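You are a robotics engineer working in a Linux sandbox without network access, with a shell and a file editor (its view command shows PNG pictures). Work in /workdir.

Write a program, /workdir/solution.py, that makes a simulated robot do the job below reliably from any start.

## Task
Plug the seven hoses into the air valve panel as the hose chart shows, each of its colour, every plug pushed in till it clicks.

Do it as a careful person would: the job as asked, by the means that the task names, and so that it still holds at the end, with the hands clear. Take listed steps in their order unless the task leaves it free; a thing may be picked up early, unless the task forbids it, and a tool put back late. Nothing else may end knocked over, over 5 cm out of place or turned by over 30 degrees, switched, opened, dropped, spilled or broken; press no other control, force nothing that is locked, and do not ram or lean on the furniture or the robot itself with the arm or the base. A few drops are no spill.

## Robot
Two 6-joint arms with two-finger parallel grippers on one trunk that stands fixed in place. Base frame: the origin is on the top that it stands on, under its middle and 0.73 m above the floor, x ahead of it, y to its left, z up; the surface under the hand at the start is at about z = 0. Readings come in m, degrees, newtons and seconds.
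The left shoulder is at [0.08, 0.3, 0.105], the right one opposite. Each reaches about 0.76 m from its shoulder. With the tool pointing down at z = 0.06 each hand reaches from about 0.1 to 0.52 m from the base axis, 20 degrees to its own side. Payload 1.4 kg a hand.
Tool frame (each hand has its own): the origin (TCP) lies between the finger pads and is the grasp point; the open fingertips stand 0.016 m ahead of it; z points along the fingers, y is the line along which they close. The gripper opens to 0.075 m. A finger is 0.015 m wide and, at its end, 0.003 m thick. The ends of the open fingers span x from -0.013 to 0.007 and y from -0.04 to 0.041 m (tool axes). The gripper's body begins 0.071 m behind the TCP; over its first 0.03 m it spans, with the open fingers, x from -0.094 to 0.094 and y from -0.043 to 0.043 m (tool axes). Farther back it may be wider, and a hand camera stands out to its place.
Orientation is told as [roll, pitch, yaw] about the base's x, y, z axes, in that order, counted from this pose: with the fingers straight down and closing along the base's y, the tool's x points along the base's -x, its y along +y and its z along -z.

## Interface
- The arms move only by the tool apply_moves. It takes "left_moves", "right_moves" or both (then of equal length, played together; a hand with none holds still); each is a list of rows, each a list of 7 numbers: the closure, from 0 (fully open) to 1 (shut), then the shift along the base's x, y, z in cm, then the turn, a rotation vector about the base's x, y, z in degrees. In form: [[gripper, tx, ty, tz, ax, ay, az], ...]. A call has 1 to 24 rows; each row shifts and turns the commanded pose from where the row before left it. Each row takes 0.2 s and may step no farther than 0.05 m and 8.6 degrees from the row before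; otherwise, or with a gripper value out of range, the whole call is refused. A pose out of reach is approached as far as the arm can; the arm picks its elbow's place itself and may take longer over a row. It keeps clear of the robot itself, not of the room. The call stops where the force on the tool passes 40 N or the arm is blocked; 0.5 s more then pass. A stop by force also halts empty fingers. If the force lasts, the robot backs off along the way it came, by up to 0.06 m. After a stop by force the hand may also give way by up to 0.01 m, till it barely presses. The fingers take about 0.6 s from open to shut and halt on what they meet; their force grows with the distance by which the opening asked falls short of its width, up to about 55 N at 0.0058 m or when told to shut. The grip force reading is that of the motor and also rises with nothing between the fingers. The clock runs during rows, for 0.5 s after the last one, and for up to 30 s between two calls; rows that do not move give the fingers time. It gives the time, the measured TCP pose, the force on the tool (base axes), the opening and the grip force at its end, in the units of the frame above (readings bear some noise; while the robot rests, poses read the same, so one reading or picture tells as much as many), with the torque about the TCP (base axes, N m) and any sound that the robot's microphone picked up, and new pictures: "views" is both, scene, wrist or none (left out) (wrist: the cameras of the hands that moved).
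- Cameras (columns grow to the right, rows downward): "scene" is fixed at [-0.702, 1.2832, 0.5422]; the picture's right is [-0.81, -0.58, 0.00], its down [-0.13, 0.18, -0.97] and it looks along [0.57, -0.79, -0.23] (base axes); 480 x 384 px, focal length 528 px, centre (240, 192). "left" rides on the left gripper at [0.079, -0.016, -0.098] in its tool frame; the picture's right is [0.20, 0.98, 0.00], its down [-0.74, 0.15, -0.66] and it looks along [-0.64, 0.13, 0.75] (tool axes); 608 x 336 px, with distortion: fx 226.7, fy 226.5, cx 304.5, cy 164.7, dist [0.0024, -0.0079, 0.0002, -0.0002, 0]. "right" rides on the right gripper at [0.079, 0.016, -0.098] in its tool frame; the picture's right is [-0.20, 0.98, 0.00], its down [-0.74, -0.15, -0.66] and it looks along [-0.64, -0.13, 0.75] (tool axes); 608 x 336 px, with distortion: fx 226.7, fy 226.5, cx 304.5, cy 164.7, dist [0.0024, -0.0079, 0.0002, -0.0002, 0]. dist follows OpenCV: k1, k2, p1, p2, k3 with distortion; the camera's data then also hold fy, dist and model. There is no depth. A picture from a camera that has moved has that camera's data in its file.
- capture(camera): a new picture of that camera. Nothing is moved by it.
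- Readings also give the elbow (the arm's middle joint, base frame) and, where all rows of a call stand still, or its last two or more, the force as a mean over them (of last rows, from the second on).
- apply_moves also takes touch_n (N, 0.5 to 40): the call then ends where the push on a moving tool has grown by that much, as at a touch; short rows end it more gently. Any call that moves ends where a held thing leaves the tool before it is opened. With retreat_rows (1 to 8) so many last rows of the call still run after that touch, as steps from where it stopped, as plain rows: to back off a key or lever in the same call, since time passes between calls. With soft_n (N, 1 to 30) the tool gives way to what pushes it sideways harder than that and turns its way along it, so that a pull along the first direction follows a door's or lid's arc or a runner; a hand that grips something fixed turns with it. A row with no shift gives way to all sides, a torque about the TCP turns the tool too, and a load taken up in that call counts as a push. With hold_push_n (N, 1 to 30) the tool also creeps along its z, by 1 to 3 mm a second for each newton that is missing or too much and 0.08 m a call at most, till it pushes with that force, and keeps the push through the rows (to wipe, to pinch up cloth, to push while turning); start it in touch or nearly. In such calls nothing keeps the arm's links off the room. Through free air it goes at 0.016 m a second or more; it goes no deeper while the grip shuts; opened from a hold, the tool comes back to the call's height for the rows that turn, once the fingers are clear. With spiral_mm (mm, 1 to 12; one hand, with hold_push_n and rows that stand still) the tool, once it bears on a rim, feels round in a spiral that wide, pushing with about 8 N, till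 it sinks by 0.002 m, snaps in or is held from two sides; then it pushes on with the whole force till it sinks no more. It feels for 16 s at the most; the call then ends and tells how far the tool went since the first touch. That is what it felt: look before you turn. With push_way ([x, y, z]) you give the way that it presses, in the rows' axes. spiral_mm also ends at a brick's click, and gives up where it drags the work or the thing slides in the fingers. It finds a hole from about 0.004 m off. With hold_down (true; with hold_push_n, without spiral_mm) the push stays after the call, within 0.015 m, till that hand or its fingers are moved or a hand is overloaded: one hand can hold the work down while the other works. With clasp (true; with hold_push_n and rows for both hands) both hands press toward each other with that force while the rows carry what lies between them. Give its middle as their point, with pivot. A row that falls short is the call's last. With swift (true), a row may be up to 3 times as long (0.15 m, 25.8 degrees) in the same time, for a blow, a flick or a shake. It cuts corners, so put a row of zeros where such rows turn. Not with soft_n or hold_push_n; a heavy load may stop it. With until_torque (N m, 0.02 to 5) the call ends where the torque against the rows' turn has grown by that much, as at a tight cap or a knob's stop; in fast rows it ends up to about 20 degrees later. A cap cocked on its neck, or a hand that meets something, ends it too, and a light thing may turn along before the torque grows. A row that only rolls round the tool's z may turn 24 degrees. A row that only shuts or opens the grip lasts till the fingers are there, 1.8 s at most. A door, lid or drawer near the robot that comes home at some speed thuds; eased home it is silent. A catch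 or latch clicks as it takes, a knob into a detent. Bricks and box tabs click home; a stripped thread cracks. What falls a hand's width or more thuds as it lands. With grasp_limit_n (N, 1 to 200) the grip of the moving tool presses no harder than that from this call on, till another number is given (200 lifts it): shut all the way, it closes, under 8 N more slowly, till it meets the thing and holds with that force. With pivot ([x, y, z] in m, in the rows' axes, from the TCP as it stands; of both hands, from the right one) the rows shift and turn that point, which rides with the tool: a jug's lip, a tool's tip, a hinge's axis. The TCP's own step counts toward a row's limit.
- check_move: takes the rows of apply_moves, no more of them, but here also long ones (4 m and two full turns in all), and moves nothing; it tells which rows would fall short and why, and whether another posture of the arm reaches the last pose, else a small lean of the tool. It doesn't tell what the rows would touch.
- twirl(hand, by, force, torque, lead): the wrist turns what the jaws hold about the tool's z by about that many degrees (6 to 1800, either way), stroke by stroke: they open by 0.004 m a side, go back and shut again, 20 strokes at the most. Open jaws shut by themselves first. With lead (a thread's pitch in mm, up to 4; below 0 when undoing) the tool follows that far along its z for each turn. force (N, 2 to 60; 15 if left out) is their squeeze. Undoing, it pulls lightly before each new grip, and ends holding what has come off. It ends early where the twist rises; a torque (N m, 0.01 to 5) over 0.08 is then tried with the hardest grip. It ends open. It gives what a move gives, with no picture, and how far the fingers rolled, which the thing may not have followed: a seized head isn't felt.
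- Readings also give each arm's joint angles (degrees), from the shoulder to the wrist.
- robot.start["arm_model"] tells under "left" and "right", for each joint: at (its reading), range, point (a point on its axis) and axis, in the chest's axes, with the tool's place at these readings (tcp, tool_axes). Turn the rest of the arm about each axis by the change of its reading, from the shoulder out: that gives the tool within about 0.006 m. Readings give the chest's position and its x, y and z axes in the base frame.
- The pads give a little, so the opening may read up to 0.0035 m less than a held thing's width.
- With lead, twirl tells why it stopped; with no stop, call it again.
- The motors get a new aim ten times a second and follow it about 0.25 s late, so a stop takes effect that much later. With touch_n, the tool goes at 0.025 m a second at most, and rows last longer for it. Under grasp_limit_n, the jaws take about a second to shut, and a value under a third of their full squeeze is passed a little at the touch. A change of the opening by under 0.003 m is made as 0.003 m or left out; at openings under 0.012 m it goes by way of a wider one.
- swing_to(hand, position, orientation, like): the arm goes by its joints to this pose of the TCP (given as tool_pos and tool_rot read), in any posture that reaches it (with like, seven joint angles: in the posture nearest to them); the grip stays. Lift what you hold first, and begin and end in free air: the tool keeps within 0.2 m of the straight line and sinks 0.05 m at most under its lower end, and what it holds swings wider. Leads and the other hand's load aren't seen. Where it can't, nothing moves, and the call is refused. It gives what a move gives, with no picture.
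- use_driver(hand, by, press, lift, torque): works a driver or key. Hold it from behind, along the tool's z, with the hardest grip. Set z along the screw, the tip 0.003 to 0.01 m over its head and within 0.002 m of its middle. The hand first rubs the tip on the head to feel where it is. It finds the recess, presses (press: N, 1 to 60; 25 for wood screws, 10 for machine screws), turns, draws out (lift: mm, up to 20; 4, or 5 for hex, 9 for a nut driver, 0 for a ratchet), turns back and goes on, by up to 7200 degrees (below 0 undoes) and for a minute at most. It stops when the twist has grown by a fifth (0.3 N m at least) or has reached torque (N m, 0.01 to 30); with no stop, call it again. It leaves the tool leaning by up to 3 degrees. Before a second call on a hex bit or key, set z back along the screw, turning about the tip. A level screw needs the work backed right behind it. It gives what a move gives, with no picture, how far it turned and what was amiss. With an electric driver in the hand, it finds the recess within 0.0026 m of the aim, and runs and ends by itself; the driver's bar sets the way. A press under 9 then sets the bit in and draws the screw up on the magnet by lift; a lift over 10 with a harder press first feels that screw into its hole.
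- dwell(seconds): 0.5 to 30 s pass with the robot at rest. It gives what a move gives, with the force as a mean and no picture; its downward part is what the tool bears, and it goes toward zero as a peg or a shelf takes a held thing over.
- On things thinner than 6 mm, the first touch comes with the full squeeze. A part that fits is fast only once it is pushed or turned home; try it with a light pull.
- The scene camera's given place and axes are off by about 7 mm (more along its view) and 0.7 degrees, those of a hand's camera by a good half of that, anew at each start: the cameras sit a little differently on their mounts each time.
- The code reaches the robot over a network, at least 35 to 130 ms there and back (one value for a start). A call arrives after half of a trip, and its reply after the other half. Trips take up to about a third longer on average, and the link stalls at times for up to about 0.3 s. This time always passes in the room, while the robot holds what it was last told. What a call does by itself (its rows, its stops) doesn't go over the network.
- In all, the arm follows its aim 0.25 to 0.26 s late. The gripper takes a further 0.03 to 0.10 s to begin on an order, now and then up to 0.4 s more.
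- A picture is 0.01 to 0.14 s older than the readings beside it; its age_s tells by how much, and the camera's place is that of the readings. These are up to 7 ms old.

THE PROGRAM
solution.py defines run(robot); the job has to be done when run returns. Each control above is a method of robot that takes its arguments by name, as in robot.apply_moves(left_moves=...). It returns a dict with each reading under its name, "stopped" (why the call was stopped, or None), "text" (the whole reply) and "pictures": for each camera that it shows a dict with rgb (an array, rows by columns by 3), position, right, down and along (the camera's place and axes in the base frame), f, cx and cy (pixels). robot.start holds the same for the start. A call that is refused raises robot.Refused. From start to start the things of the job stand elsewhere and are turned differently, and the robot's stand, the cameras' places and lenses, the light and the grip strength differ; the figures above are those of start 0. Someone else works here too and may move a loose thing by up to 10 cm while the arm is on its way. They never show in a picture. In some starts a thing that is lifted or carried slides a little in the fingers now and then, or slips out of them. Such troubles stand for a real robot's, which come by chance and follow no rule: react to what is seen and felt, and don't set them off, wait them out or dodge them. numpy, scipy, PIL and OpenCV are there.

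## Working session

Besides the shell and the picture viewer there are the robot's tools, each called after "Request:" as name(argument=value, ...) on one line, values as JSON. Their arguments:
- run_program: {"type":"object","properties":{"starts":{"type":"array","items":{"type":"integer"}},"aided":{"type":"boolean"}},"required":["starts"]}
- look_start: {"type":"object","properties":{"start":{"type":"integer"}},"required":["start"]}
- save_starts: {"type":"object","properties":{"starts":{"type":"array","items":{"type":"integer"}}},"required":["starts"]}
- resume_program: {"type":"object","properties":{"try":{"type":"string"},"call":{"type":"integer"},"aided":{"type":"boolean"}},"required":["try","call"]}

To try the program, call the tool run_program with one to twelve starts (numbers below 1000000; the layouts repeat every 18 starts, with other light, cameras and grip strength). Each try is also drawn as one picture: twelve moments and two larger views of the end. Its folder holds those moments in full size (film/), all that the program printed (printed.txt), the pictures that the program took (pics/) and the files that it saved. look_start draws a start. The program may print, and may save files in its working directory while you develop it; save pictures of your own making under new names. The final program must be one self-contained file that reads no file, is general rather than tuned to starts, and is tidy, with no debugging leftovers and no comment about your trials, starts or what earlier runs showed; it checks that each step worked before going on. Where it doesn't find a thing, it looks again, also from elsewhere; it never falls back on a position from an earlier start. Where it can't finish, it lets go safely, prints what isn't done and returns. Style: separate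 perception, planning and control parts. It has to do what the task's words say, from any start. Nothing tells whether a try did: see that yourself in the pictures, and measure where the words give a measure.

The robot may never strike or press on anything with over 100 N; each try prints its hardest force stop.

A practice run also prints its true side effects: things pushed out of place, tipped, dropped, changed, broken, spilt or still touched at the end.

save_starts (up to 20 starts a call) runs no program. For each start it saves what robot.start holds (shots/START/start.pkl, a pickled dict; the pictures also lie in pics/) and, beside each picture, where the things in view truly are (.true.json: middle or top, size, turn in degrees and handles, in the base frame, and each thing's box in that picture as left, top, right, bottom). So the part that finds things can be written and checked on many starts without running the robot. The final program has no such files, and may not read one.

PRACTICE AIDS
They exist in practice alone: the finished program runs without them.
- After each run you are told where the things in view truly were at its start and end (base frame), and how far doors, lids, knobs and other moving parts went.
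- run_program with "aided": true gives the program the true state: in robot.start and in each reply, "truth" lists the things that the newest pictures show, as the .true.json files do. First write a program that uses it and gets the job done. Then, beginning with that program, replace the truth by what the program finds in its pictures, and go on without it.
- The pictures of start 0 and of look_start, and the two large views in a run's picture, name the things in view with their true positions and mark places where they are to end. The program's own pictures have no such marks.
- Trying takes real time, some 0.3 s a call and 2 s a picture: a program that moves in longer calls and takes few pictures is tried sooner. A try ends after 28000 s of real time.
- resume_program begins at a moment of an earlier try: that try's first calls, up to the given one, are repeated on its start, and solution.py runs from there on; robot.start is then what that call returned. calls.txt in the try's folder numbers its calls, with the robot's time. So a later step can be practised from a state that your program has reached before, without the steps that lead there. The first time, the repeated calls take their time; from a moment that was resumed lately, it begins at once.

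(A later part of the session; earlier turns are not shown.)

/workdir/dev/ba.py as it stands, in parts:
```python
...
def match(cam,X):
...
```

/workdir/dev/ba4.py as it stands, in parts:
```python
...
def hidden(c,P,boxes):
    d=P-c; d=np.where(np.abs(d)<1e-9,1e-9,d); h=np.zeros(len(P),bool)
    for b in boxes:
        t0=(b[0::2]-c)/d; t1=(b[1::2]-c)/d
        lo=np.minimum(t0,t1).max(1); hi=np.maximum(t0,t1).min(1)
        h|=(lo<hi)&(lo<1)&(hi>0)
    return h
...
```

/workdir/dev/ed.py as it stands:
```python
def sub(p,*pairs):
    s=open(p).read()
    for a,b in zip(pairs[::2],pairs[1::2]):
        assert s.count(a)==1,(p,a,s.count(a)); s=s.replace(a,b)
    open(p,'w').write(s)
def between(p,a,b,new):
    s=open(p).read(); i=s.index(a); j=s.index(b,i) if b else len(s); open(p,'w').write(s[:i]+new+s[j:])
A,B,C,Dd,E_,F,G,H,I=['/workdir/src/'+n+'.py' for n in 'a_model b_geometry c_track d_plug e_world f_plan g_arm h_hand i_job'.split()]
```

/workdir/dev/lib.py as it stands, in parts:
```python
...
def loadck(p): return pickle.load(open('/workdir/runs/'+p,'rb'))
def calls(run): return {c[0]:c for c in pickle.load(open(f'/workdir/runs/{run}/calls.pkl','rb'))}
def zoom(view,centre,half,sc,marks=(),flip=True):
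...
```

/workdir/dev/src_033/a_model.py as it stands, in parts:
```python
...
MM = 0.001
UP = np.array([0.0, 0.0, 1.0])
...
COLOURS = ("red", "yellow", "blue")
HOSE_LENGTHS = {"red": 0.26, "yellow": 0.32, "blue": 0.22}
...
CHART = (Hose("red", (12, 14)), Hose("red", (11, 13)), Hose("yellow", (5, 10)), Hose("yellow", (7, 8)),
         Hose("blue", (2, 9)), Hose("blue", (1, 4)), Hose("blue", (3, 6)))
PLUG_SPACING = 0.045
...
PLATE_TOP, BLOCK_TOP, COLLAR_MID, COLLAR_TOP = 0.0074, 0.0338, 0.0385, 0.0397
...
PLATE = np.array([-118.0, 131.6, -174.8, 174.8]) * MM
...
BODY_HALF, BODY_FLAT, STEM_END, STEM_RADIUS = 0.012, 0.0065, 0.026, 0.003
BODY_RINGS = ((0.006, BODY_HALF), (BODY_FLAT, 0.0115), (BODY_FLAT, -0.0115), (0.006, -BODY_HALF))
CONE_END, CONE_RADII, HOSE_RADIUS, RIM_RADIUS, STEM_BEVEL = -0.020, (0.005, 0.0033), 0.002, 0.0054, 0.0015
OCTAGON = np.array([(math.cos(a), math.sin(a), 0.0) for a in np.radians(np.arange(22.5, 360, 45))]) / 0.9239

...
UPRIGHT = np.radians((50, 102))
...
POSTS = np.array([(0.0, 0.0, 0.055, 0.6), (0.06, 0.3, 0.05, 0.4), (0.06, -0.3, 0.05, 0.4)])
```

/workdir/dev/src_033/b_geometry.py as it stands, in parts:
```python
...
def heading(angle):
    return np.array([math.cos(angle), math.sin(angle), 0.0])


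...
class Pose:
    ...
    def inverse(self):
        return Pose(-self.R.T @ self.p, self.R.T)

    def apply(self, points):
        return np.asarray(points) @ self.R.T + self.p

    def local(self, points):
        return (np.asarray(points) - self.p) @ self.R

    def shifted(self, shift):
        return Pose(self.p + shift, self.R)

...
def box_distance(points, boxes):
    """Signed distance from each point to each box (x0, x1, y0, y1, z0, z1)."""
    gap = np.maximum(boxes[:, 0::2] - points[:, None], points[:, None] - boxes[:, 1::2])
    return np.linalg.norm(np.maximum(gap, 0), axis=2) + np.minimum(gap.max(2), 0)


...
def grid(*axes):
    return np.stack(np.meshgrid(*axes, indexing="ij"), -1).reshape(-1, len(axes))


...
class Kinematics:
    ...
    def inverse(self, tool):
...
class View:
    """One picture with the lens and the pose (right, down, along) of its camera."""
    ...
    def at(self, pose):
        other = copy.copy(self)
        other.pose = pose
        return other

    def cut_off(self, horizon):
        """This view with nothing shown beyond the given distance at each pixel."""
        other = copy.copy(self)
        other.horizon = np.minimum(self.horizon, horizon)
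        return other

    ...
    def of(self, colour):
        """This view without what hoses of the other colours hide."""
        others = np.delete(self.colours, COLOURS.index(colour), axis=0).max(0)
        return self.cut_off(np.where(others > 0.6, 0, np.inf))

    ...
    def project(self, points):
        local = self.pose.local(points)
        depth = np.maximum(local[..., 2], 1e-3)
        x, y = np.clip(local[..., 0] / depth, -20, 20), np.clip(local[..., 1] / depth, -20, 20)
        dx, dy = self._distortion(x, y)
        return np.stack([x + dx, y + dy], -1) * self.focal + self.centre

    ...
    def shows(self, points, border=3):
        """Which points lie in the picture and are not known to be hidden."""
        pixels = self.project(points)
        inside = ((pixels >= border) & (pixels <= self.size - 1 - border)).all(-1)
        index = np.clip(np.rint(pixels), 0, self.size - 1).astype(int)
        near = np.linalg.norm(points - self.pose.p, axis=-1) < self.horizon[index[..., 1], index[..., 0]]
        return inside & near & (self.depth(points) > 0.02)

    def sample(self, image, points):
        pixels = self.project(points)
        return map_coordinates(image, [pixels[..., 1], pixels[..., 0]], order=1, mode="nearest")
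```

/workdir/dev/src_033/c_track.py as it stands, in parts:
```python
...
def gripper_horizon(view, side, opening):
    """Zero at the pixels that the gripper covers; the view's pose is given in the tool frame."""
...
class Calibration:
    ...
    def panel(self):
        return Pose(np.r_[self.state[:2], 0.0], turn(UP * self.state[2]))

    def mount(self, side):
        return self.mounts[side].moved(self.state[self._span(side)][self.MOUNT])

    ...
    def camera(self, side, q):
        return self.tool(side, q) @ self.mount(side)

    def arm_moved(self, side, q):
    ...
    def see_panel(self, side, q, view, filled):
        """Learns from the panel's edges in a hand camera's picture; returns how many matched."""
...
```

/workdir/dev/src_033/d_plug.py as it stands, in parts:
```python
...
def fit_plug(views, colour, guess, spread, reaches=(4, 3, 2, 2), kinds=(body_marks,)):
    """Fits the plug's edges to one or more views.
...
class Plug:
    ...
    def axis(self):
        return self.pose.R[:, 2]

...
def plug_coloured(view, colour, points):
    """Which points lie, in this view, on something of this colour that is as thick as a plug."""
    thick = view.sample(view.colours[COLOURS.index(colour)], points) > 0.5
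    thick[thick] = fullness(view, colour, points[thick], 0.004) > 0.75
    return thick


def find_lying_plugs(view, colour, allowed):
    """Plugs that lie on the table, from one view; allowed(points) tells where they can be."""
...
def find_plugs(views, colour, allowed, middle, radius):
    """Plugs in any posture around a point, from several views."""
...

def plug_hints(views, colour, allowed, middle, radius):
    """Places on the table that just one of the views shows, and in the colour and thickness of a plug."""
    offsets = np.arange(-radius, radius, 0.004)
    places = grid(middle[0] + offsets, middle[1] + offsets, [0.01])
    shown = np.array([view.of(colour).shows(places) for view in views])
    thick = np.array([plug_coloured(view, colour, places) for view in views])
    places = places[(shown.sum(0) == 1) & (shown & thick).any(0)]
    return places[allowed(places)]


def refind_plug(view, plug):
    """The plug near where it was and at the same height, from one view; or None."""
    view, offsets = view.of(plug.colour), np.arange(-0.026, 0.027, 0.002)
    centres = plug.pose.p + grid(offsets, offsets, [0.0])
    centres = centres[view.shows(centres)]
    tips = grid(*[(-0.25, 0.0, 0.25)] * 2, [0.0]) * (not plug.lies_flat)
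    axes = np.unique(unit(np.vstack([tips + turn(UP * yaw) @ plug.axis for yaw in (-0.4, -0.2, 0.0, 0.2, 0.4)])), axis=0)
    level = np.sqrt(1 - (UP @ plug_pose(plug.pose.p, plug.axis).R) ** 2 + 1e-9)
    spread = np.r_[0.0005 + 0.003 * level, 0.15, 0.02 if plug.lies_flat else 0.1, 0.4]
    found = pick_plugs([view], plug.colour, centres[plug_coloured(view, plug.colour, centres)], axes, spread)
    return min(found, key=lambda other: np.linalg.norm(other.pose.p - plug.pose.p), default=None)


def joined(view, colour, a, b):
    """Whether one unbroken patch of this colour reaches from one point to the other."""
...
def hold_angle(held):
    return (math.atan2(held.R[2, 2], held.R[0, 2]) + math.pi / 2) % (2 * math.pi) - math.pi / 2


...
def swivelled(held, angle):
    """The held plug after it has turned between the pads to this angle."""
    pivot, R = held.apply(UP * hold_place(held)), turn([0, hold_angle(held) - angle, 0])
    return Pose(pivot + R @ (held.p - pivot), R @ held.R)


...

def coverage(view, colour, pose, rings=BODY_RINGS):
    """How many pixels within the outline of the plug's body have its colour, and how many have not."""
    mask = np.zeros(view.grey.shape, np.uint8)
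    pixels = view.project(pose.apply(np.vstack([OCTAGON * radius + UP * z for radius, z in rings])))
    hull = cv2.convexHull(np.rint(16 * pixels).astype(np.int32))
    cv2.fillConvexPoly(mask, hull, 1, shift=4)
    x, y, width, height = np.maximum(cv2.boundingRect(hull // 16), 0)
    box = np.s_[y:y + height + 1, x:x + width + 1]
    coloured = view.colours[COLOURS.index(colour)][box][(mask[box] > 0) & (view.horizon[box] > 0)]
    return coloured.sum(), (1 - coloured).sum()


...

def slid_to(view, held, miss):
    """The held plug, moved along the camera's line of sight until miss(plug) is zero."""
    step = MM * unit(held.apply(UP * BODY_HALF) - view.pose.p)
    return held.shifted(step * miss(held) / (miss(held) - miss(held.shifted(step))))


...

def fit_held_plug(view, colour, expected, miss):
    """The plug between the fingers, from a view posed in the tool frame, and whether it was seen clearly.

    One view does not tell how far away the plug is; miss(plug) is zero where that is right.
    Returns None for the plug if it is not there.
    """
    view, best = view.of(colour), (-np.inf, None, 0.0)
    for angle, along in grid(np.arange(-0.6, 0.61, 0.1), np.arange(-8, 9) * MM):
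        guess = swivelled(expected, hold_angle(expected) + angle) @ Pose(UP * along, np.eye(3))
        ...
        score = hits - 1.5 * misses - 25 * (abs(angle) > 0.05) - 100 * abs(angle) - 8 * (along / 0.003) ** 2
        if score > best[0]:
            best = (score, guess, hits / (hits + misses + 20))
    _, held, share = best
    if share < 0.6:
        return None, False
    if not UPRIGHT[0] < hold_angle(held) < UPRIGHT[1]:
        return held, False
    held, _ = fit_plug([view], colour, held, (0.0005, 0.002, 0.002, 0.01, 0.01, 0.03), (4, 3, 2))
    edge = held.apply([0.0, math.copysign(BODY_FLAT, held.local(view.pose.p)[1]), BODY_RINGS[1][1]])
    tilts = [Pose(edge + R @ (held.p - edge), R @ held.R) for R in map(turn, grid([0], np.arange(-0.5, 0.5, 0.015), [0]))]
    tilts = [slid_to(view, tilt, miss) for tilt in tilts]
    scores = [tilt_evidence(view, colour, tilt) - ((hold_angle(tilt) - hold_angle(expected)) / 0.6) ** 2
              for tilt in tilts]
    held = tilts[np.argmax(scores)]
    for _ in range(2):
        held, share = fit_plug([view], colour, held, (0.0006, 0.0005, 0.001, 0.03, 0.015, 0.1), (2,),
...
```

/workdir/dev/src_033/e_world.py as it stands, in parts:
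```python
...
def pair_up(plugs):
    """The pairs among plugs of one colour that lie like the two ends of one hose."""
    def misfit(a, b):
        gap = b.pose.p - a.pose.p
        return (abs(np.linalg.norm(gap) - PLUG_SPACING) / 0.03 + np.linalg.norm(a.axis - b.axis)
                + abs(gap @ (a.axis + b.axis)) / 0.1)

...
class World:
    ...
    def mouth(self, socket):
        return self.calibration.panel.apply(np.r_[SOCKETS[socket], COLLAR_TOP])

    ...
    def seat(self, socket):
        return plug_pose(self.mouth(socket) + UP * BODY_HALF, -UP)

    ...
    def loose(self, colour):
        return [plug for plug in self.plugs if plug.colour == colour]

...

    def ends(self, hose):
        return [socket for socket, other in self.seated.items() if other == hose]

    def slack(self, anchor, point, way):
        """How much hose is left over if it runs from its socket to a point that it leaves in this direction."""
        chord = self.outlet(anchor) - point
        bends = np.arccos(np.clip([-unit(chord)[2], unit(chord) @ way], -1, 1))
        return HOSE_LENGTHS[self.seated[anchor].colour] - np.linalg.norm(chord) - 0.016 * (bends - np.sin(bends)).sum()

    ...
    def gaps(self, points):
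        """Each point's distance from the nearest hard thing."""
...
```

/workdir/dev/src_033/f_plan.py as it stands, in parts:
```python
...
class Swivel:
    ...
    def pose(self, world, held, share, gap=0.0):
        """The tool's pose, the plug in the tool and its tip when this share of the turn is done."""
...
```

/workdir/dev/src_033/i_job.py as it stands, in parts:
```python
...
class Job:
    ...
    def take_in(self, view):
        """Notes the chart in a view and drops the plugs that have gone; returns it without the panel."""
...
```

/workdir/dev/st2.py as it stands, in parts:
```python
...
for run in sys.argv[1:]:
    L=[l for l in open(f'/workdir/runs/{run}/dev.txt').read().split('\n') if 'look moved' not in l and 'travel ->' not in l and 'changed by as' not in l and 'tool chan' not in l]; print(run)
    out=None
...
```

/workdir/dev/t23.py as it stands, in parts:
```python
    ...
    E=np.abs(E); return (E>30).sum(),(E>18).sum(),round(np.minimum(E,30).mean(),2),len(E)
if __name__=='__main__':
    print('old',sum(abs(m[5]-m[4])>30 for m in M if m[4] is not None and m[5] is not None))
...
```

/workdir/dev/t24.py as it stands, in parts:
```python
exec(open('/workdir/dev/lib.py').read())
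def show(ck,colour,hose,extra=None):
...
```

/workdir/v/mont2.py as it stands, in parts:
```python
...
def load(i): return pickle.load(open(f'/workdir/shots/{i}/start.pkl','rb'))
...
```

```bash
cd /workdir; cat > dev/e1.py <<'EOF'
exec(open('/workdir/dev/ed.py').read())
# ---- perception
between(Dd,'def plug_hints(','def refind_plug(','''def plug_hints(views, colour, allowed, middle, radius):
    """Places on the table that have the colour and thickness of a plug in at least half of the views of them."""
    offsets = np.arange(-radius, radius, 0.004)
    places = grid(middle[0] + offsets, middle[1] + offsets, [0.01])
    shown = np.array([view.of(colour).shows(places) for view in views])
    thick = (shown & [plug_coloured(view, colour, places) for view in views]).sum(0)
    places = places[(thick > 0) & (2 * thick >= shown.sum(0))]
    return places[allowed(places)]


''')
between(Dd,'def coverage(','def slid_to(','''def covered(view, pose, *parts):
    """The rows and columns of the pixels that these parts of a plug cover, as far as they are not hidden."""
    mask = np.zeros(view.grey.shape, np.uint8)
    for rings in parts:
        pixels = view.project(pose.apply(np.vstack([OCTAGON * radius + UP * z for radius, z in rings])))
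        cv2.fillConvexPoly(mask, cv2.convexHull(np.rint(16 * pixels).astype(np.int32)), 1, shift=4)
    x, y, width, height = cv2.boundingRect(mask)
    rows, columns = np.nonzero(mask[y:y + height, x:x + width] & (view.horizon[y:y + height, x:x + width] > 0))
    return rows + y, columns + x


def coverage(view, colour, pose):
    """How many pixels within the outline of the plug's body have its colour, and how many have not."""
    coloured = view.colours[COLOURS.index(colour)][covered(view, pose, BODY_RINGS)]
    return coloured.sum(), (1 - coloured).sum()


def plug_share(view, colour, pose):
    """The share of a plug's outline at this pose that has its colour, or None if the view cannot tell."""
    view = view.of(colour)
    if not view.shows(pose.apply(np.outer((-0.008, 0.0, 0.008), UP))).all():
        return None
    hits, misses = coverage(view, colour, pose)
    return float(hits / (hits + misses)) if hits + misses > 80 else None


def hose_on_collar(view, mouth, plug):
    """The level direction in which to push a hose off this socket's collar, or None if there is none on it.

    plug is the pose of the plug that is held over the socket.
    """
    offsets = grid(*[np.arange(-12, 13) * MM] * 2, [0.0])
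    places, tint = mouth + offsets + UP * HOSE_RADIUS, view.colours.max(0)
    tint[covered(view, plug, [(BODY_FLAT + 0.002, z) for z in (BODY_HALF + 0.001, CONE_END)])] = 0
    offsets = offsets[view.shows(places) & (view.sample(tint, places) > 0.6)]
    if (np.linalg.norm(offsets, axis=1) < 0.0065).sum() < 5:
        return None
    across = np.r_[np.linalg.eigh(np.cov(offsets[:, :2].T))[1][:, 0], 0.0]
    return across * math.copysign(1.0, across @ offsets.mean(0))


''')
between(Dd,'def fit_held_plug(','    held, _ = fit_plug([view], colour, held, (0.0005','''def best_hold(view, colour, expected, angles):
    """The hold at one of these angles whose outline suits the view best: its score, itself and its coloured share.

    Dark pixels, as in the shade of the fingers, count little against it.
    """
    tint, best = np.minimum(1, view.colours[COLOURS.index(colour)] / 0.6), (-np.inf, None, 0.0)
    unlike = (1 - tint) * (0.25 + 0.75 * np.clip((view.grey - 40) / 60, 0.25, 1))
    for angle, aside, along in grid(angles, (-3, 0, 3), np.arange(-8, 9, 2)):
        guess = swivelled(expected, angle) @ Pose(np.array([0.0, aside, along]) * MM, np.eye(3))
        body = covered(view, guess, BODY_RINGS, CONE_RINGS)
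        hits, misses = tint[body].sum(), unlike[body].sum()
        stem = tint[covered(view, guess, BODY_RINGS, CONE_RINGS, STEM_RINGS)].sum() - hits
        score = hits - 2 * misses - 1.5 * stem - 8 * (along / 3) ** 2 - 50 * (aside / 3) ** 2
        best = max(best, (score, guess, hits / (hits + misses + 20)), key=lambda option: option[0])
    return best


def points_back(view, colour, expected):
    """Whether the held plug's stem points away from the camera's side of the hand instead of along the fingers."""
    back, ahead = (best_hold(view.of(colour), colour, expected, np.radians(np.arange(*span, 7)))[0]
                   for span in ((150, 200), (46, 112)))
    return back > ahead + 45


def is_upright(held):
    return UPRIGHT[0] < hold_angle(held) < UPRIGHT[1]


def fit_held_plug(view, colour, expected, miss):
    """The plug between the fingers, from a view posed in the tool frame, and whether it was seen clearly.

    One view does not tell how far away the plug is; miss(plug) is zero where that is right. The angle
    can only be measured on a plug that is near upright. Returns None for the plug if it is not there.
    """
    view, best = view.of(colour), (-np.inf, None, 0.0)
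    if not UPRIGHT[0] - 0.2 < hold_angle(expected) < UPRIGHT[1] + 0.1:
        _, held, share = best_hold(view, colour, expected, [hold_angle(expected)])
        return held if share > 0.6 else None, False
    for angle, along in grid(np.arange(-0.6, 0.61, 0.1), np.arange(-8, 9) * MM):
        guess = swivelled(expected, hold_angle(expected) + angle) @ Pose(UP * along, np.eye(3))
        hits, misses = coverage(view, colour, guess)
        score = hits - 1.5 * misses - 25 * (abs(angle) > 0.05) - 100 * abs(angle) - 8 * (along / 0.003) ** 2
        if score > best[0]:
            best = (score, guess, hits / (hits + misses + 20))
    _, held, share = best
    if share < 0.6:
        return None, False
    if not is_upright(held):
        return held, False
''')
sub(A,'''OCTAGON = np.array''','''CONE_RINGS = ((CONE_RADII[0], -BODY_HALF), (CONE_RADII[1], CONE_END))
STEM_RINGS = ((STEM_RADIUS, BODY_HALF), (STEM_RADIUS, STEM_END))
OCTAGON = np.array''')
# ---- world
sub(E_,'''    def ends(self, hose):
''','''    def unbegun(self, colour):
        """How many hoses of this colour are in no socket."""
        return sum(hose.colour == colour and not self.ends(hose) for hose in CHART)

    def rested(self, plug):
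        """The plug set on the table or the plate, if it was seen to be in it or just over it."""
        rings = BODY_RINGS + CONE_RINGS + STEM_RINGS
        points = self.calibration.panel.local(plug.pose.apply([UP * z for _, z in rings]))
        floor = PLATE_TOP * (box_distance(points, np.r_[PLATE, -1, 1][None])[:, 0] < -0.002)
        gap = (points[:, 2] - floor - np.array(rings)[:, 0] * math.sqrt(1 - min(1.0, plug.axis[2] ** 2))).min()
        return Plug(plug.colour, plug.pose.shifted(-gap * UP * (gap < 0.003)), plug.score)

    def ends(self, hose):
''')
open(E_,'a').write('''

class PlugSearch:
    """The search within a radius for a plug in any posture that is not among the known ones.

    With an anchor it has to be the free plug of the hose in that socket. places tells where to look next.
    """

    def __init__(self, world, colour, middle, radius, likely, anchor):
        self.world, self.colour, self.anchor, self.area = world, colour, anchor, (middle, radius)
        self.likely, self.views, self.plug, self.sure = likely * (1, 1, 0), [], None, False
        self.places = self.likely + grid((-0.05, 0, 0.05), (-0.05, 0, 0.05), [0.015])
        # Plugs of other hoses that may be taken for the wanted one.
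        self.strangers = 0 if anchor is None else 2 * world.unbegun(colour)
        known = world.loose(colour) if self.strangers or anchor is None else []
        self.known = cKDTree([plug.pose.p[:2] for plug in known] + [POSTS[0, :2]])

    def allowed(self, points):
        middle, radius = self.area
        return ((self.world.gaps(points) > 0.003) & (np.linalg.norm((points - middle)[:, :2], axis=1) < radius)
                & (self.known.query(points[:, :2])[0] > 0.022))

    def lies_in_a_pair(self, plug):
        """Whether the plug lies beside another one as the two of an untouched hose do."""
        def beside(points):
            return np.abs(np.linalg.norm(points - plug.pose.p, axis=1) - PLUG_SPACING) < 0.02

        return plug.lies_flat and any(other.score > 0.75 and pair_up([plug, other]) for view in self.views
                                      for other in find_lying_plugs(view, self.colour, beside))

    def likelihood(self, plug):
        """How likely this is the wanted plug; zero or less if it is not to be taken for it."""
        if self.known.query(plug.pose.p[:2])[0] < 0.022 or self.world.gaps(plug.pose.p[None])[0] < -0.002:
            return 0.0
        if self.anchor is None:
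            return plug.score
        ties = np.mean([joined(view, self.colour, self.world.seat(self.anchor).p, plug.pose.p) for view in self.views])
        if self.strangers and self.lies_in_a_pair(plug):
            return 0.0
        doubt = not ties and len(self.world.loose(self.colour)) < self.strangers and len(self.views) < 6
        taut = max(0.0, -self.world.slack(self.anchor, plug.rear, -plug.axis))
        return 0.01 if doubt else plug.score + ties - 15 * taut

    def add(self, view):
        self.views.append(view)
        likelihood, self.plug = 0.0, None
        for views in (self.views, self.views[-2:])[:len(self.views) - 1]:
            for plug in find_plugs(views, self.colour, self.allowed, *self.area) if self.plug is None else ():
                likelihood, self.plug = max((likelihood, self.plug), (self.likelihood(plug), plug),
                                            key=lambda option: option[0])
        if self.plug is not None:
            self.plug = self.world.rested(self.plug)
            self.places = self.plug.pose.apply(np.outer((-0.012, 0.0, 0.012), UP))
            shown = sum(view.of(self.colour).shows(self.places).all() for view in self.views)
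            self.sure = likelihood > 0.3 and (shown >= 3 or self.plug.score > 0.9)
            return
        hints = plug_hints(self.views, self.colour, self.allowed, *self.area)
        middle, radius = self.area
        self.places = (hints[np.argsort(np.linalg.norm(hints - self.likely, axis=1))[:12]] if len(hints) else
                       np.array([middle * (1, 1, 0) + share * radius * heading(angle) + UP * z for share, angle, z
                                 in grid((0.25, 0.5, 0.8), np.arange(12) * math.pi / 6, (0.01, 0.045))]))
''')
EOF
python3 dev/e1.py; cat > dev/t26.py <<'EOF'
exec(open('/workdir/dev/lib.py').read())
import re,os
def replay(run,job,n):
    f=glob.glob(f'/workdir/runs/{run}/pics/{n:03d}_*.json')[0]; side=f.split('_')[-1][:-5]
    pic=json.load(open(f)); pic['rgb']=cv2.imread(f[:-4]+'png')[...,::-1]
    v=View(pic); cal=job.calibration; q=cal.kinematics[side].inverse(v.pose@cal.mounts[side].inverse())
    cal.arm_moved(side,q); v=v.at(cal.mount(side)); return side,q,v
def look(run,job,n,width=0.075):
    side,q,v=replay(run,job,n); cal=job.calibration
    v=v.cut_off(gripper_horizon(v,side,width)); cal.see_panel(side,q,v,tuple(job.world.seated)); return v.at(cal.camera(side,q))
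def ps(p): return 'none' if p is None else '%s ax%s %.2f'%((p.pose.p*1000).round().astype(int),(p.axis*10).round().astype(int),p.score)
if __name__=='__main__':
  for run in sys.argv[1:]:
    L=open(f'/workdir/runs/{run}/dev.txt').read().split('\n'); pics=sorted(int(f[1:5]) for f in os.listdir(f'/workdir/runs/{run}') if re.match(r'p\d+_',f))
    for l in L:
        g=re.match(r"\[(\d+)\] plug_in ==== \((Hose\(.*\)\)), (\w+),",l)
        if g: n0=int(g[1]); hose=eval(g[2])
        g=re.match(r"\[(\d+)\] +scan -> (.*)",l)
        if g:
            job=loadck(f'{run}/ck_{n0}.pkl'); w=job.world
            if not w.ends(hose): continue
            anchor=w.ends(hose)[0]; t=time.time()
            S=PlugSearch(w,hose.colour,w.mouth(anchor),HOSE_LENGTHS[hose.colour]-0.05,job.lost_at,anchor); N=[n for n in pics if n0<n<=int(g[1])]
            for n in N:
                S.add(job.take_in(look(run,job,n)))
                if S.sure: break
            ties=[int(joined(v,hose.colour,w.seat(anchor).p,S.plug.pose.p)) for v in S.views] if S.plug else ''
            print(run[-2:],n0,hose.colour[0],'%d/%d'%(len(S.views),len(N)),'sure' if S.sure else 'UNSURE',ps(S.plug),''.join(map(str,ties)),'%d/%d'%(len(w.loose(hose.colour)),S.strangers),'| old',re.sub(r'\s+',' ',re.sub(r'ax\[.*sc|tilt.*|\w+ (?=\[)','',g[2]))[:48],'%.0fs'%(time.time()-t))
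EOF
(python3 dev/t26.py 033_start36 033_start46 > /tmp/a.txt 2>&1 & python3 dev/t26.py 033_start38 033_start52 > /tmp/b.txt 2>&1; wait); cat /tmp/a.txt /tmp/b.txt
```

```text
Traceback (most recent call last):
  File "/workdir/dev/t26.py", line 25, in <module>
    S.add(job.take_in(look(run,job,n)))
                      ~~~~^^^^^^^^^^^
  File "/workdir/dev/t26.py", line 9, in look
    side,q,v=replay(run,job,n); cal=job.calibration
             ~~~~~~^^^^^^^^^^^
  File "/workdir/dev/t26.py", line 4, in replay
    f=glob.glob(f'/workdir/runs/{run}/pics/{n:03d}_*.json')[0]; side=f.split('_')[-1][:-5]
      ~~~~~~~~~~~~~~~~~~~~~~~~~~~~~~~~~~~~~~~~~~~~~~~~~~~~~^^^
IndexError: list index out of range
Traceback (most recent call last):
  File "/workdir/dev/t26.py", line 25, in <module>
    S.add(job.take_in(look(run,job,n)))
                      ~~~~^^^^^^^^^^^
  File "/workdir/dev/t26.py", line 9, in look
    side,q,v=replay(run,job,n); cal=job.calibration
             ~~~~~~^^^^^^^^^^^
  File "/workdir/dev/t26.py", line 4, in replay
    f=glob.glob(f'/workdir/runs/{run}/pics/{n:03d}_*.json')[0]; side=f.split('_')[-1][:-5]
      ~~~~~~~~~~~~~~~~~~~~~~~~~~~~~~~~~~~~~~~~~~~~~~~~~~~~~^^^
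IndexError: list index out of range
```

```bash
cd /workdir; ls runs/033_start52/pics | grep json | tail -3;  ls runs/033_start52 | grep jpg | tail -3; ls runs/033_start52/pics | grep json | sed -n 1,12p | tr '\n' ' '; ls runs/033_start52 | grep jpg | head -9 | tr '\n' ' '
```

```text
987_left.json
996_left.json
998_left.json
p0941_left.jpg
p0943_left.jpg
p0945_left.jpg
000_left.json 000_right.json 000_scene.json 002_left.json 006_right.json 010_left.json 013_left.json 017_left.json 020_left.json 023_left.json 029_left.json 036_left.json p0002_left.jpg p0005_right.jpg p0008_left.jpg p0010_left.jpg p0013_left.jpg p0015_left.jpg p0018_left.jpg p0022_left.jpg p0028_left.jpg 
```

```bash
cd /workdir; python3 - <<'EOF'
exec(open('/workdir/dev/ed.py').read())
sub('/workdir/dev/t26.py',"""    f=glob.glob(f'/workdir/runs/{run}/pics/{n:03d}_*.json')[0]; side""","""    k=sorted(int(f[1:5]) for f in os.listdir(f'/workdir/runs/{run}') if re.match(r'p\\d+_',f)).index(n)
    f=sorted(glob.glob(f'/workdir/runs/{run}/pics/*.json'),key=lambda f:int(f.split('/')[-1].split('_')[0]))[3+k]; side""")
EOF
(python3 dev/t26.py 033_start36 033_start46 > /tmp/a.txt 2>&1 & python3 dev/t26.py 033_start38 033_start52 > /tmp/b.txt 2>&1; wait); cat /tmp/a.txt /tmp/b.txt
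```

```text
36 46 r 2/2 sure [176  94  11] ax[-9  3 -3] 0.97 00 2/2 | old [176. 95. 11.] 0.97 (15.1s) 1s
36 105 r 4/4 sure [ 426 -221   22] ax[ 9 -2 -5] 0.68 0000 2/2 | old [ 426. -221. 22.] 0.67| truth d[-39. 119. 29.]  8s
36 125 r 2/2 UNSURE [ 424 -220   23] ax[ 8 -2 -5] 0.90 00 2/2 | old [ 424. -220. 24.] 0.91| truth d[-38. 118. 26.]  2s
36 191 r 3/3 sure [ 234 -221    8] ax[-5 -9 -1] 0.87 100 2/2 | old [ 234. -221. 9.] 0.88| truth d[97. 9. 41.]  5s
36 224 r 2/4 sure [ 272 -292    9] ax[-9 -3 -2] 0.92 00 2/2 | old [ 272. -292. 10.] 0.78| truth d[61. 78. 40.]  1s
36 348 r 3/3 sure [570 146  10] ax[10  1 -3] 0.80 000 0/0 | old [569. 146. 4.] 0.82| truth d[-112. -231. 45.]  3s
36 357 r 2/2 UNSURE [573 147   9] ax[10  1 -2] 0.87 00 0/0 | old [572. 148. 2.] 0.94| truth d[-115. -103. 47.]  1s
36 429 y 2/2 sure [261 108   7] ax[-9 -5  0] 0.90 00 5/2 | old [261. 108. 8.] 0.92| truth d[ 0. 1. -1.]  2s
36 515 y 2/2 sure [243 -60  27] ax[-7  6 -4] 0.96 00 3/0 | old [243. -60. 27.] 0.96| truth d[ 1. -1. -0.]  1s
36 603 b 2/2 sure [242   7  26] ax[ -1   3 -10] 0.93 00 5/4 | old [242. 7. 26.] 0.94| truth d[ 0. -1. -0.]  1s
36 628 b 2/2 sure [244 -18  26] ax[  0   0 -10] 0.93 01 5/4 | old [244. -18. 26.] 0.95| truth d[ 0. -1. -0.]  1s
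36 716 b 4/4 sure [249 -69  34] ax[  0   1 -10] 0.82 0110 3/2 | old [249. -69. 35.] 0.81| truth d[ 0. -0. -0.]  3s
36 749 b 3/3 sure [235 -51  24] ax[ 3 -4 -9] 0.96 010 3/2 | old [235. -51. 25.] 0.95| truth d[-0. -0. -1.]  3s
36 763 b 3/3 sure [238 -44  18] ax[ 2  8 -6] 0.87 001 3/2 | old [238. -44. 18.] 0.89| truth d[-1. -2. -0.]  4s
36 845 b 4/4 sure [ 364 -256   25] ax[-3 -4 -9] 0.73 0100 0/0 | old [ 364. -255. 25.] 0.78| truth d[ 2. 2. -1.]  6s
46 52 r 3/3 sure [ 225 -117    7] ax[-1 10  0] 0.97 000 2/2 | old [ 225. -117. 7.] 0.97 (32.2s) 3s
46 663 y 2/2 UNSURE [225 -31   7] ax[-10   1   0] 0.89 00 2/2 | old [225. -31. 8.] 0.90| truth d[-1. -5. -2.]  2s
46 731 y 3/3 sure [ 330 -601    7] ax[-8 -6  0] 0.91 000 0/0 | old [ 329. -601. 8.] 0.90| truth d[ 7. -1. -2.]  4s
46 806 b 3/3 sure [ 241 -219   26] ax[  1   1 -10] 0.85 010 4/4 | old [ 241. -219. 26.] 0.86| truth d[ 1. -3. -0.]  2s
46 882 b 3/3 sure [333 -88  16] ax[-6  6 -5] 0.85 000 2/2 | old [333. -88. 17.] 0.86| truth d[ 1. -3. -1.]  3s
46 971 b 5/5 sure [ 360 -456   25] ax[-4 -1 -9] 0.68 00010 0/0 | old [ 359. -456. 25.] 0.69| truth d[ 5. -2. 0.]  6s
46 1172 r 5/7 sure [ 452 -144   58] ax[  0   0 -10] 0.58 00011 0/0 | old [562. -31. 4.] 0.86 (60.8s) 7s
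46 1200 r 4/4 sure [441  45  10] ax[4 9 0] 0.89 0100 0/0 | old [441. 45. 11.] 0.88 (30.7s) 7s
46 1224 r 2/2 sure [445  43  11] ax[5 9 0] 0.99 00 0/0 | old [445. 42. 11.] 1.00| truth d[ -58. -347. 38.]  1s
46 1280 r 2/2 sure [508  14   7] ax[8 7 0] 0.95 00 0/0 | old [507. 14. 6.] 0.92| truth d[-2. -4. 1.]  1s
46 1298 r 2/2 sure [410  33   7] ax[-5  9 -1] 0.96 00 0/0 | old [410. 33. 10.] 0.92| truth d[ 0. -4. -3.]  1s
38 43 r 3/3 sure [368 202  10] ax[-9  3 -3] 0.79 010 2/2 | old [368. 202. 10.] 0.74| truth d[-1. 0. 0.]  3s
38 72 r 3/3 sure [397 211  11] ax[ 0  9 -3] 0.95 000 2/2 | old [398. 211. 10.] 0.94| truth d[-2. -2. 1.]  2s
38 101 r 2/2 UNSURE [447 202   7] ax[10  1  0] 0.76 00 2/2 | old [449. 202. 1.] 0.77| truth d[-3. 1. 5.]  2s
38 112 r 3/3 sure [448 204   7] ax[10  2  0] 0.81 000 2/2 | old [448. 204. 8.] 0.79| truth d[-2. -0. -1.]  3s
38 350 r 4/4 UNSURE [442 207  10] ax[-9  4 -3] 0.81 0000 0/2 | old [442. 207. 9.] 0.81 (35.2s) 4s
38 443 y 3/3 sure [459 372   7] ax[5 9 0] 0.66 001 4/2 | old [459. 373. 8.] 0.68| truth d[-1. -1. -2.]  5s
38 609 y 2/2 UNSURE [ 405 -200    7] ax[ 9 -4  0] 0.80 00 1/0 | old [ 405. -201. 1.] 0.88| truth d[ 1. -1. 5.]  1s
38 671 y 3/3 sure [ 155 -113   12] ax[-9 -1 -4] 0.82 000 0/0 | old [ 155. -112. 15.] 0.82| truth d[-0. -1. -3.]  4s
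38 724 y 2/2 sure [221 -75   8] ax[10 -1  1] 0.92 10 0/0 | old [221. -75. 9.] 0.91| truth d[-1. 1. -2.]  2s
38 852 b 3/3 UNSURE [220  56  19] ax[ 2  7 -6] 0.72 000 6/4 | old [219. 55. 16.] 0.70| truth d[-1. -5. 3.]  2s
38 982 b 3/3 sure [234  24  24] ax[-8  1 -6] 0.78 101 4/2 | old [235. 27. 21.] 0.77| truth d[-0. -3. 2.]  4s
38 1004 b 2/2 UNSURE [237  25  27] ax[-8  2 -5] 0.85 01 4/2 | old [235. 25. 24.] 0.92| truth d[ 0. -0. -3.]  1s
38 1176 b 2/2 sure [237  22  22] ax[-6 -2 -8] 0.93 01 0/0 | old [237. 22. 22.] 0.92| truth d[ 1. 1. -1.]  1s
52 46 r 8/9 sure [455 467  38] ax[ -1 -10   0] 0.67 00000001 2/2 | old none (83.1s) 14s
52 91 r 3/3 UNSURE [467 525  15] ax[-2 -9 -3] 0.81 000 0/2 | old [468. 526. 9.] 0.91 (25.4s) 3s
52 490 y 3/3 sure [246 610  10] ax[-7  7  0] 0.71 000 2/2 | old [247. 610. 10.] 0.72| truth d[ 8. 1. -4.]  4s
52 571 y 3/3 sure [273  83   8] ax[-10   0   2] 0.64 100 0/0 | old [273. 84. 9.] 0.72| truth d[-1. 4. -2.]  6s
52 605 y 6/6 UNSURE [322 125  57] ax[-8 -6  0] 0.55 011000 0/0 | old [217. 53. 9.] 0.74| truth d[-2. 6. -1.]  29s
52 696 b 2/2 sure [193 192  15] ax[-9 -2 -5] 0.99 00 4/4 | old [193. 191. 16.] 0.98| truth d[ 1. 4. -2.]  1s
52 774 b 3/3 sure [238 453  26] ax[ -1  -3 -10] 0.83 010 2/2 | old [238. 452. 26.] 0.58| truth d[ 5. 2. -0.]  1s
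52 789 b 3/5 sure [223 463  22] ax[-6 -2 -8] 0.74 000 2/2 | old [228. 466. 32.] 0.55| truth d[ 2. -1. -9.]  1s
52 875 b 4/4 sure [310 199  95] ax[9 3 4] 0.88 0011 0/0 | old [310. 199. 95.] 0.89| truth d[-1. 1. -1.]  2s
```

```bash
cd /workdir; cat > dev/e2.py <<'EOF'
exec(open('/workdir/dev/ed.py').read())
between(E_,'class PlugSearch:',None,'''class PlugSearch:
    """The search within a radius for a plug in any posture that is not among the known ones.

    With an anchor it has to be the free plug of the hose in that socket. places tells where to look next.
    """

    def __init__(self, world, colour, middle, radius, likely, anchor):
        self.world, self.colour, self.anchor, self.area = world, colour, anchor, (middle, radius)
        self.likely, self.views, self.plug, self.sure = likely * (1, 1, 0), [], None, False
        self.places = self.likely + grid((-0.05, 0, 0.05), (-0.05, 0, 0.05), [0.015])
        self.loose = world.loose(colour) if world.unbegun(colour) else []

    def is_new(self, points):
        new = np.ones(len(points), bool)
        for plug in self.loose:
            new &= np.linalg.norm((points - plug.pose.p)[:, :2], axis=1) > 0.022
        for socket in self.world.seated:
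            new &= np.linalg.norm(points - self.world.seat(socket).p, axis=1) > 0.018
        return new

    def allowed(self, points):
        middle, radius = self.area
        return ((self.world.gaps(points) > 0.003) & (np.linalg.norm((points - middle)[:, :2], axis=1) < radius)
                & self.is_new(points))

    def lies_in_a_pair(self, plug):
        """Whether the plug lies beside another one as the two of an untouched hose do."""
        def beside(points):
            return np.abs(np.linalg.norm(points - plug.pose.p, axis=1) - PLUG_SPACING) < 0.025

        return any(other.score > 0.75 and pair_up([plug, other]) for view in self.views
                   for other in find_lying_plugs(view, self.colour, beside))

    def likelihood(self, plug):
        """How likely this is the wanted plug; zero or less if it is not to be taken for it."""
        if not self.is_new(plug.pose.p[None])[0]:
            return 0.0
        if self.anchor is None:
            return plug.score
        if self.world.unbegun(self.colour) and self.lies_in_a_pair(plug):
            return 0.0
        ties = np.mean([joined(view, self.colour, self.world.seat(self.anchor).p, plug.pose.p) for view in self.views])
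        return plug.score + 0.3 * ties - 15 * max(0.0, -self.world.slack(self.anchor, plug.rear, -plug.axis))

    def best(self, views, least):
        found = [(self.likelihood(plug), plug) for plug in find_plugs(views, self.colour, self.allowed, *self.area)]
        likelihood, plug = max(found, key=lambda option: option[0], default=(0.0, None))
        return self.world.rested(plug) if likelihood > least else None

    def add(self, view):
        self.views.append(view)
        if len(self.views) > 1:
            self.plug = self.best(self.views, 0.3) or (self.best(self.views[-2:], 0.75) if self.views[2:] else None)
        if self.plug is not None:
            self.places = self.plug.pose.apply(np.outer((-0.012, 0.0, 0.012), UP))
            shares = [plug_share(view, self.colour, self.plug.pose) or 0.0 for view in self.views]
            self.sure = sum(share > 0.5 for share in shares) >= 3 or self.plug.score > 0.88
            return
        middle, radius = self.area
        hints = plug_hints(self.views, self.colour, self.allowed, middle, radius)
        around = [middle * (1, 1, 0) + share * radius * heading(angle) + UP * z
                  for share, angle, z in grid((0.25, 0.5, 0.8), np.arange(12) * math.pi / 6, (0.01, 0.045))]
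        self.places = hints[np.argsort(np.linalg.norm(hints - self.likely, axis=1))[:12]] if len(hints) else np.array(around)
''')
sub('/workdir/dev/t26.py',"'%d/%d'%(len(w.loose(hose.colour)),S.strangers),","[None if x is None else round(x,1) for v in S.views for x in [plug_share(v,hose.colour,S.plug.pose)]] if S.plug else '',",
"                if S.sure: break","                if S.plug is None and len(S.views)>1: print('    hint',len(S.views),len(S.places),(S.places.mean(0)*1000).round())\n                if S.sure: break",
"            ties=[","            if S.sure and len(S.views)==len(N) and np.linalg.norm(S.plug.pose.p*1000-np.array(re.search(r'\\[([^]]*)\\]',g[2])[1].split(),float))<8: continue\n            ties=[")
EOF
python3 dev/e2.py; (python3 dev/t26.py 033_start36 033_start46 > /tmp/a.txt 2>&1 & python3 dev/t26.py 033_start38 033_start52 > /tmp/b.txt 2>&1; wait); cat /tmp/a.txt /tmp/b.txt
```

```text
    hint 3 5 [ 502. -134.   10.]
    hint 4 4 [ 503. -135.   10.]
36 105 r 4/4 UNSURE none   | old [ 426. -221. 22.] 0.67| truth d[-39. 119. 29.]  13s
    hint 2 72 [ 389. -103.   27.]
36 125 r 2/2 UNSURE none   | old [ 424. -220. 24.] 0.91| truth d[-38. 118. 26.]  2s
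36 224 r 2/4 sure [ 272 -292    9] ax[-9 -3 -2] 0.92 00 [None, 1.0] | old [ 272. -292. 10.] 0.78| truth d[61. 78. 40.]  1s
36 348 r 3/3 UNSURE [570 146  10] ax[10  1 -3] 0.80 000 [0.5, 0.7, 0.7] | old [569. 146. 4.] 0.82| truth d[-112. -231. 45.]  5s
36 357 r 2/2 UNSURE [573 147   9] ax[10  1 -2] 0.87 00 [0.7, 0.5] | old [572. 148. 2.] 0.94| truth d[-115. -103. 47.]  1s
    hint 2 12 [268. 117.  10.]
    hint 3 12 [238. -44.  10.]
36 749 b 3/3 UNSURE none   | old [235. -51. 25.] 0.95| truth d[-0. -0. -1.]  4s
36 763 b 2/3 sure [238 -44  18] ax[ 2  8 -6] 0.95 00 [0.9, 1.0] | old [238. -44. 18.] 0.89| truth d[-1. -2. -0.]  3s
    hint 2 2 [ 374. -257.   10.]
    hint 2 10 [ 225. -125.   10.]
    hint 2 12 [ 208. -173.   10.]
    hint 3 5 [ 227. -231.   10.]
46 806 b 3/3 UNSURE none   | old [ 241. -219. 26.] 0.86| truth d[ 1. -3. -0.]  4s
    hint 2 6 [ 238. -476.   10.]
    hint 2 11 [ 582. -179.   10.]
    hint 3 11 [ 582. -179.   10.]
    hint 4 72 [ 459. -154.   27.]
    hint 5 12 [551. -33.  10.]
46 1172 r 6/7 sure [560 -32   8] ax[10  3  1] 0.88 000010 [None, None, None, None, 0.8, 0.7] | old [562. -31. 4.] 0.86 (60.8s) 11s
    hint 2 12 [396. 216.  10.]
38 101 r 2/2 UNSURE [447 202   7] ax[10  1  0] 0.76 00 [0.8, 0.9] | old [449. 202. 1.] 0.77| truth d[-3. 1. 5.]  1s
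38 112 r 2/3 sure [448 204   7] ax[10  2  0] 0.89 00 [1.0, 1.0] | old [448. 204. 8.] 0.79| truth d[-2. -0. -1.]  1s
    hint 2 12 [438. 208.  10.]
38 609 y 2/2 UNSURE [ 405 -200    7] ax[ 9 -4  0] 0.80 00 [0.7, 0.9] | old [ 405. -201. 1.] 0.88| truth d[ 1. -1. 5.]  2s
    hint 3 12 [222.  54.  10.]
38 852 b 3/3 UNSURE none   | old [219. 55. 16.] 0.70| truth d[-1. -5. 3.]  5s
    hint 2 12 [231.  31.  10.]
38 1004 b 2/2 UNSURE [283  15  78] ax[  0   2 -10] 0.62 01 [0.7, None] | old [235. 25. 24.] 0.92| truth d[ 0. -0. -3.]  2s
    hint 2 12 [181. 492.  10.]
    hint 3 12 [191. 460.  10.]
    hint 4 12 [191. 460.  10.]
    hint 5 12 [191. 460.  10.]
    hint 6 12 [191. 460.  10.]
    hint 7 12 [191. 460.  10.]
    hint 8 12 [271. 456.  10.]
    hint 9 12 [273. 451.  10.]
52 46 r 9/9 UNSURE none   | old none (83.1s) 25s
    hint 2 12 [274. 522.  10.]
    hint 3 12 [277. 535.  10.]
52 91 r 3/3 UNSURE none   | old [468. 526. 9.] 0.91 (25.4s) 5s
    hint 2 12 [275.  72.  10.]
    hint 3 12 [262. 504.  10.]
52 774 b 3/3 UNSURE none   | old [238. 452. 26.] 0.58| truth d[ 5. 2. -0.]  2s
    hint 3 12 [292. 520.  10.]
    hint 4 12 [292. 520.  10.]
    hint 5 7 [224. 452.  10.]
52 789 b 5/5 UNSURE none   | old [228. 466. 32.] 0.55| truth d[ 2. -1. -9.]  4s
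    hint 2 72 [282. 133.  27.]
52 875 b 3/4 sure [310 199  95] ax[8 3 4] 0.90 001 [0.7, None, 0.8] | old [310. 199. 95.] 0.89| truth d[-1. 1. -1.]  1s
```

```bash
cd /workdir; cat > dev/e3.py <<'EOF'
exec(open('/workdir/dev/ed.py').read())
between(E_,'def pair_up(','    def best(rest):','''def misfit(a, b):
    """How unlike the two ends of an untouched hose these plugs lie."""
    gap = b.pose.p - a.pose.p
    return (abs(np.linalg.norm(gap) - PLUG_SPACING) / 0.03 + np.linalg.norm(a.axis - b.axis)
            + abs(gap @ (a.axis + b.axis)) / 0.1)


def pair_up(plugs):
    """The pairs among plugs of one colour that lie like the two ends of one hose."""
''')
between(E_,'    def lies_in_a_pair(','    def likelihood(','''    def lies_in_a_pair(self, plug):
        """Whether a view shows the plug beside another one, as the two of an untouched hose lie."""
        def distance(points):
            return np.linalg.norm((points - plug.pose.p)[..., :2], axis=-1)

        return any(distance(one.pose.p) < 0.025 and misfit(one, other) < 1 for view in self.views for one, other in
                   itertools.permutations(find_lying_plugs(view, self.colour, lambda points: distance(points) < 0.08), 2))

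''')
EOF
python3 dev/e3.py; cat > /tmp/t.py <<'EOF'
exec(open('/workdir/dev/lib.py').read())
PL=pickle.load(open('/workdir/dev/plugs.pkl','rb'))
m=[]
for s in PL:
    P=[Plug(c,Pose(p,R)) for c,p,R in PL[s]]
    for c in COLOURS: m+=[misfit(a,b) for a,b in pair_up([p for p in P if p.colour==c])]
print(len(m),np.percentile(m,[50,90,97,100]))
EOF
python3 /tmp/t.py; (python3 dev/t26.py 033_start36 033_start46 > /tmp/a.txt 2>&1 & python3 dev/t26.py 033_start38 033_start52 > /tmp/b.txt 2>&1; wait); cat /tmp/a.txt /tmp/b.txt | grep -v hint
```

```text
120 [0.04 0.17 0.27 1.01]
36 224 r 2/4 sure [ 272 -292    9] ax[-9 -3 -2] 0.92 00 [None, 1.0] | old [ 272. -292. 10.] 0.78| truth d[61. 78. 40.]  2s
36 348 r 3/3 UNSURE [570 146  10] ax[10  1 -3] 0.80 000 [0.5, 0.7, 0.7] | old [569. 146. 4.] 0.82| truth d[-112. -231. 45.]  3s
36 357 r 2/2 UNSURE [573 147   9] ax[10  1 -2] 0.87 00 [0.7, 0.5] | old [572. 148. 2.] 0.94| truth d[-115. -103. 47.]  1s
36 763 b 2/3 sure [238 -44  18] ax[ 2  8 -6] 0.95 00 [0.9, 1.0] | old [238. -44. 18.] 0.89| truth d[-1. -2. -0.]  3s
46 1172 r 6/7 sure [560 -32   8] ax[10  3  1] 0.88 000010 [None, None, None, None, 0.8, 0.7] | old [562. -31. 4.] 0.86 (60.8s) 8s
38 101 r 2/2 UNSURE [447 202   7] ax[10  1  0] 0.76 00 [0.8, 0.9] | old [449. 202. 1.] 0.77| truth d[-3. 1. 5.]  1s
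38 112 r 2/3 sure [448 204   7] ax[10  2  0] 0.89 00 [1.0, 1.0] | old [448. 204. 8.] 0.79| truth d[-2. -0. -1.]  2s
38 609 y 2/2 UNSURE [ 405 -200    7] ax[ 9 -4  0] 0.80 00 [0.7, 0.9] | old [ 405. -201. 1.] 0.88| truth d[ 1. -1. 5.]  2s
38 1004 b 2/2 UNSURE [237  25  27] ax[-8  2 -5] 0.85 01 [0.9, 0.9] | old [235. 25. 24.] 0.92| truth d[ 0. -0. -3.]  2s
52 46 r 9/9 UNSURE none   | old none (83.1s) 26s
52 91 r 3/3 UNSURE none   | old [468. 526. 9.] 0.91 (25.4s) 7s
52 875 b 3/4 sure [310 199  95] ax[8 3 4] 0.90 001 [0.7, None, 0.8] | old [310. 199. 95.] 0.89| truth d[-1. 1. -1.]  1s
```

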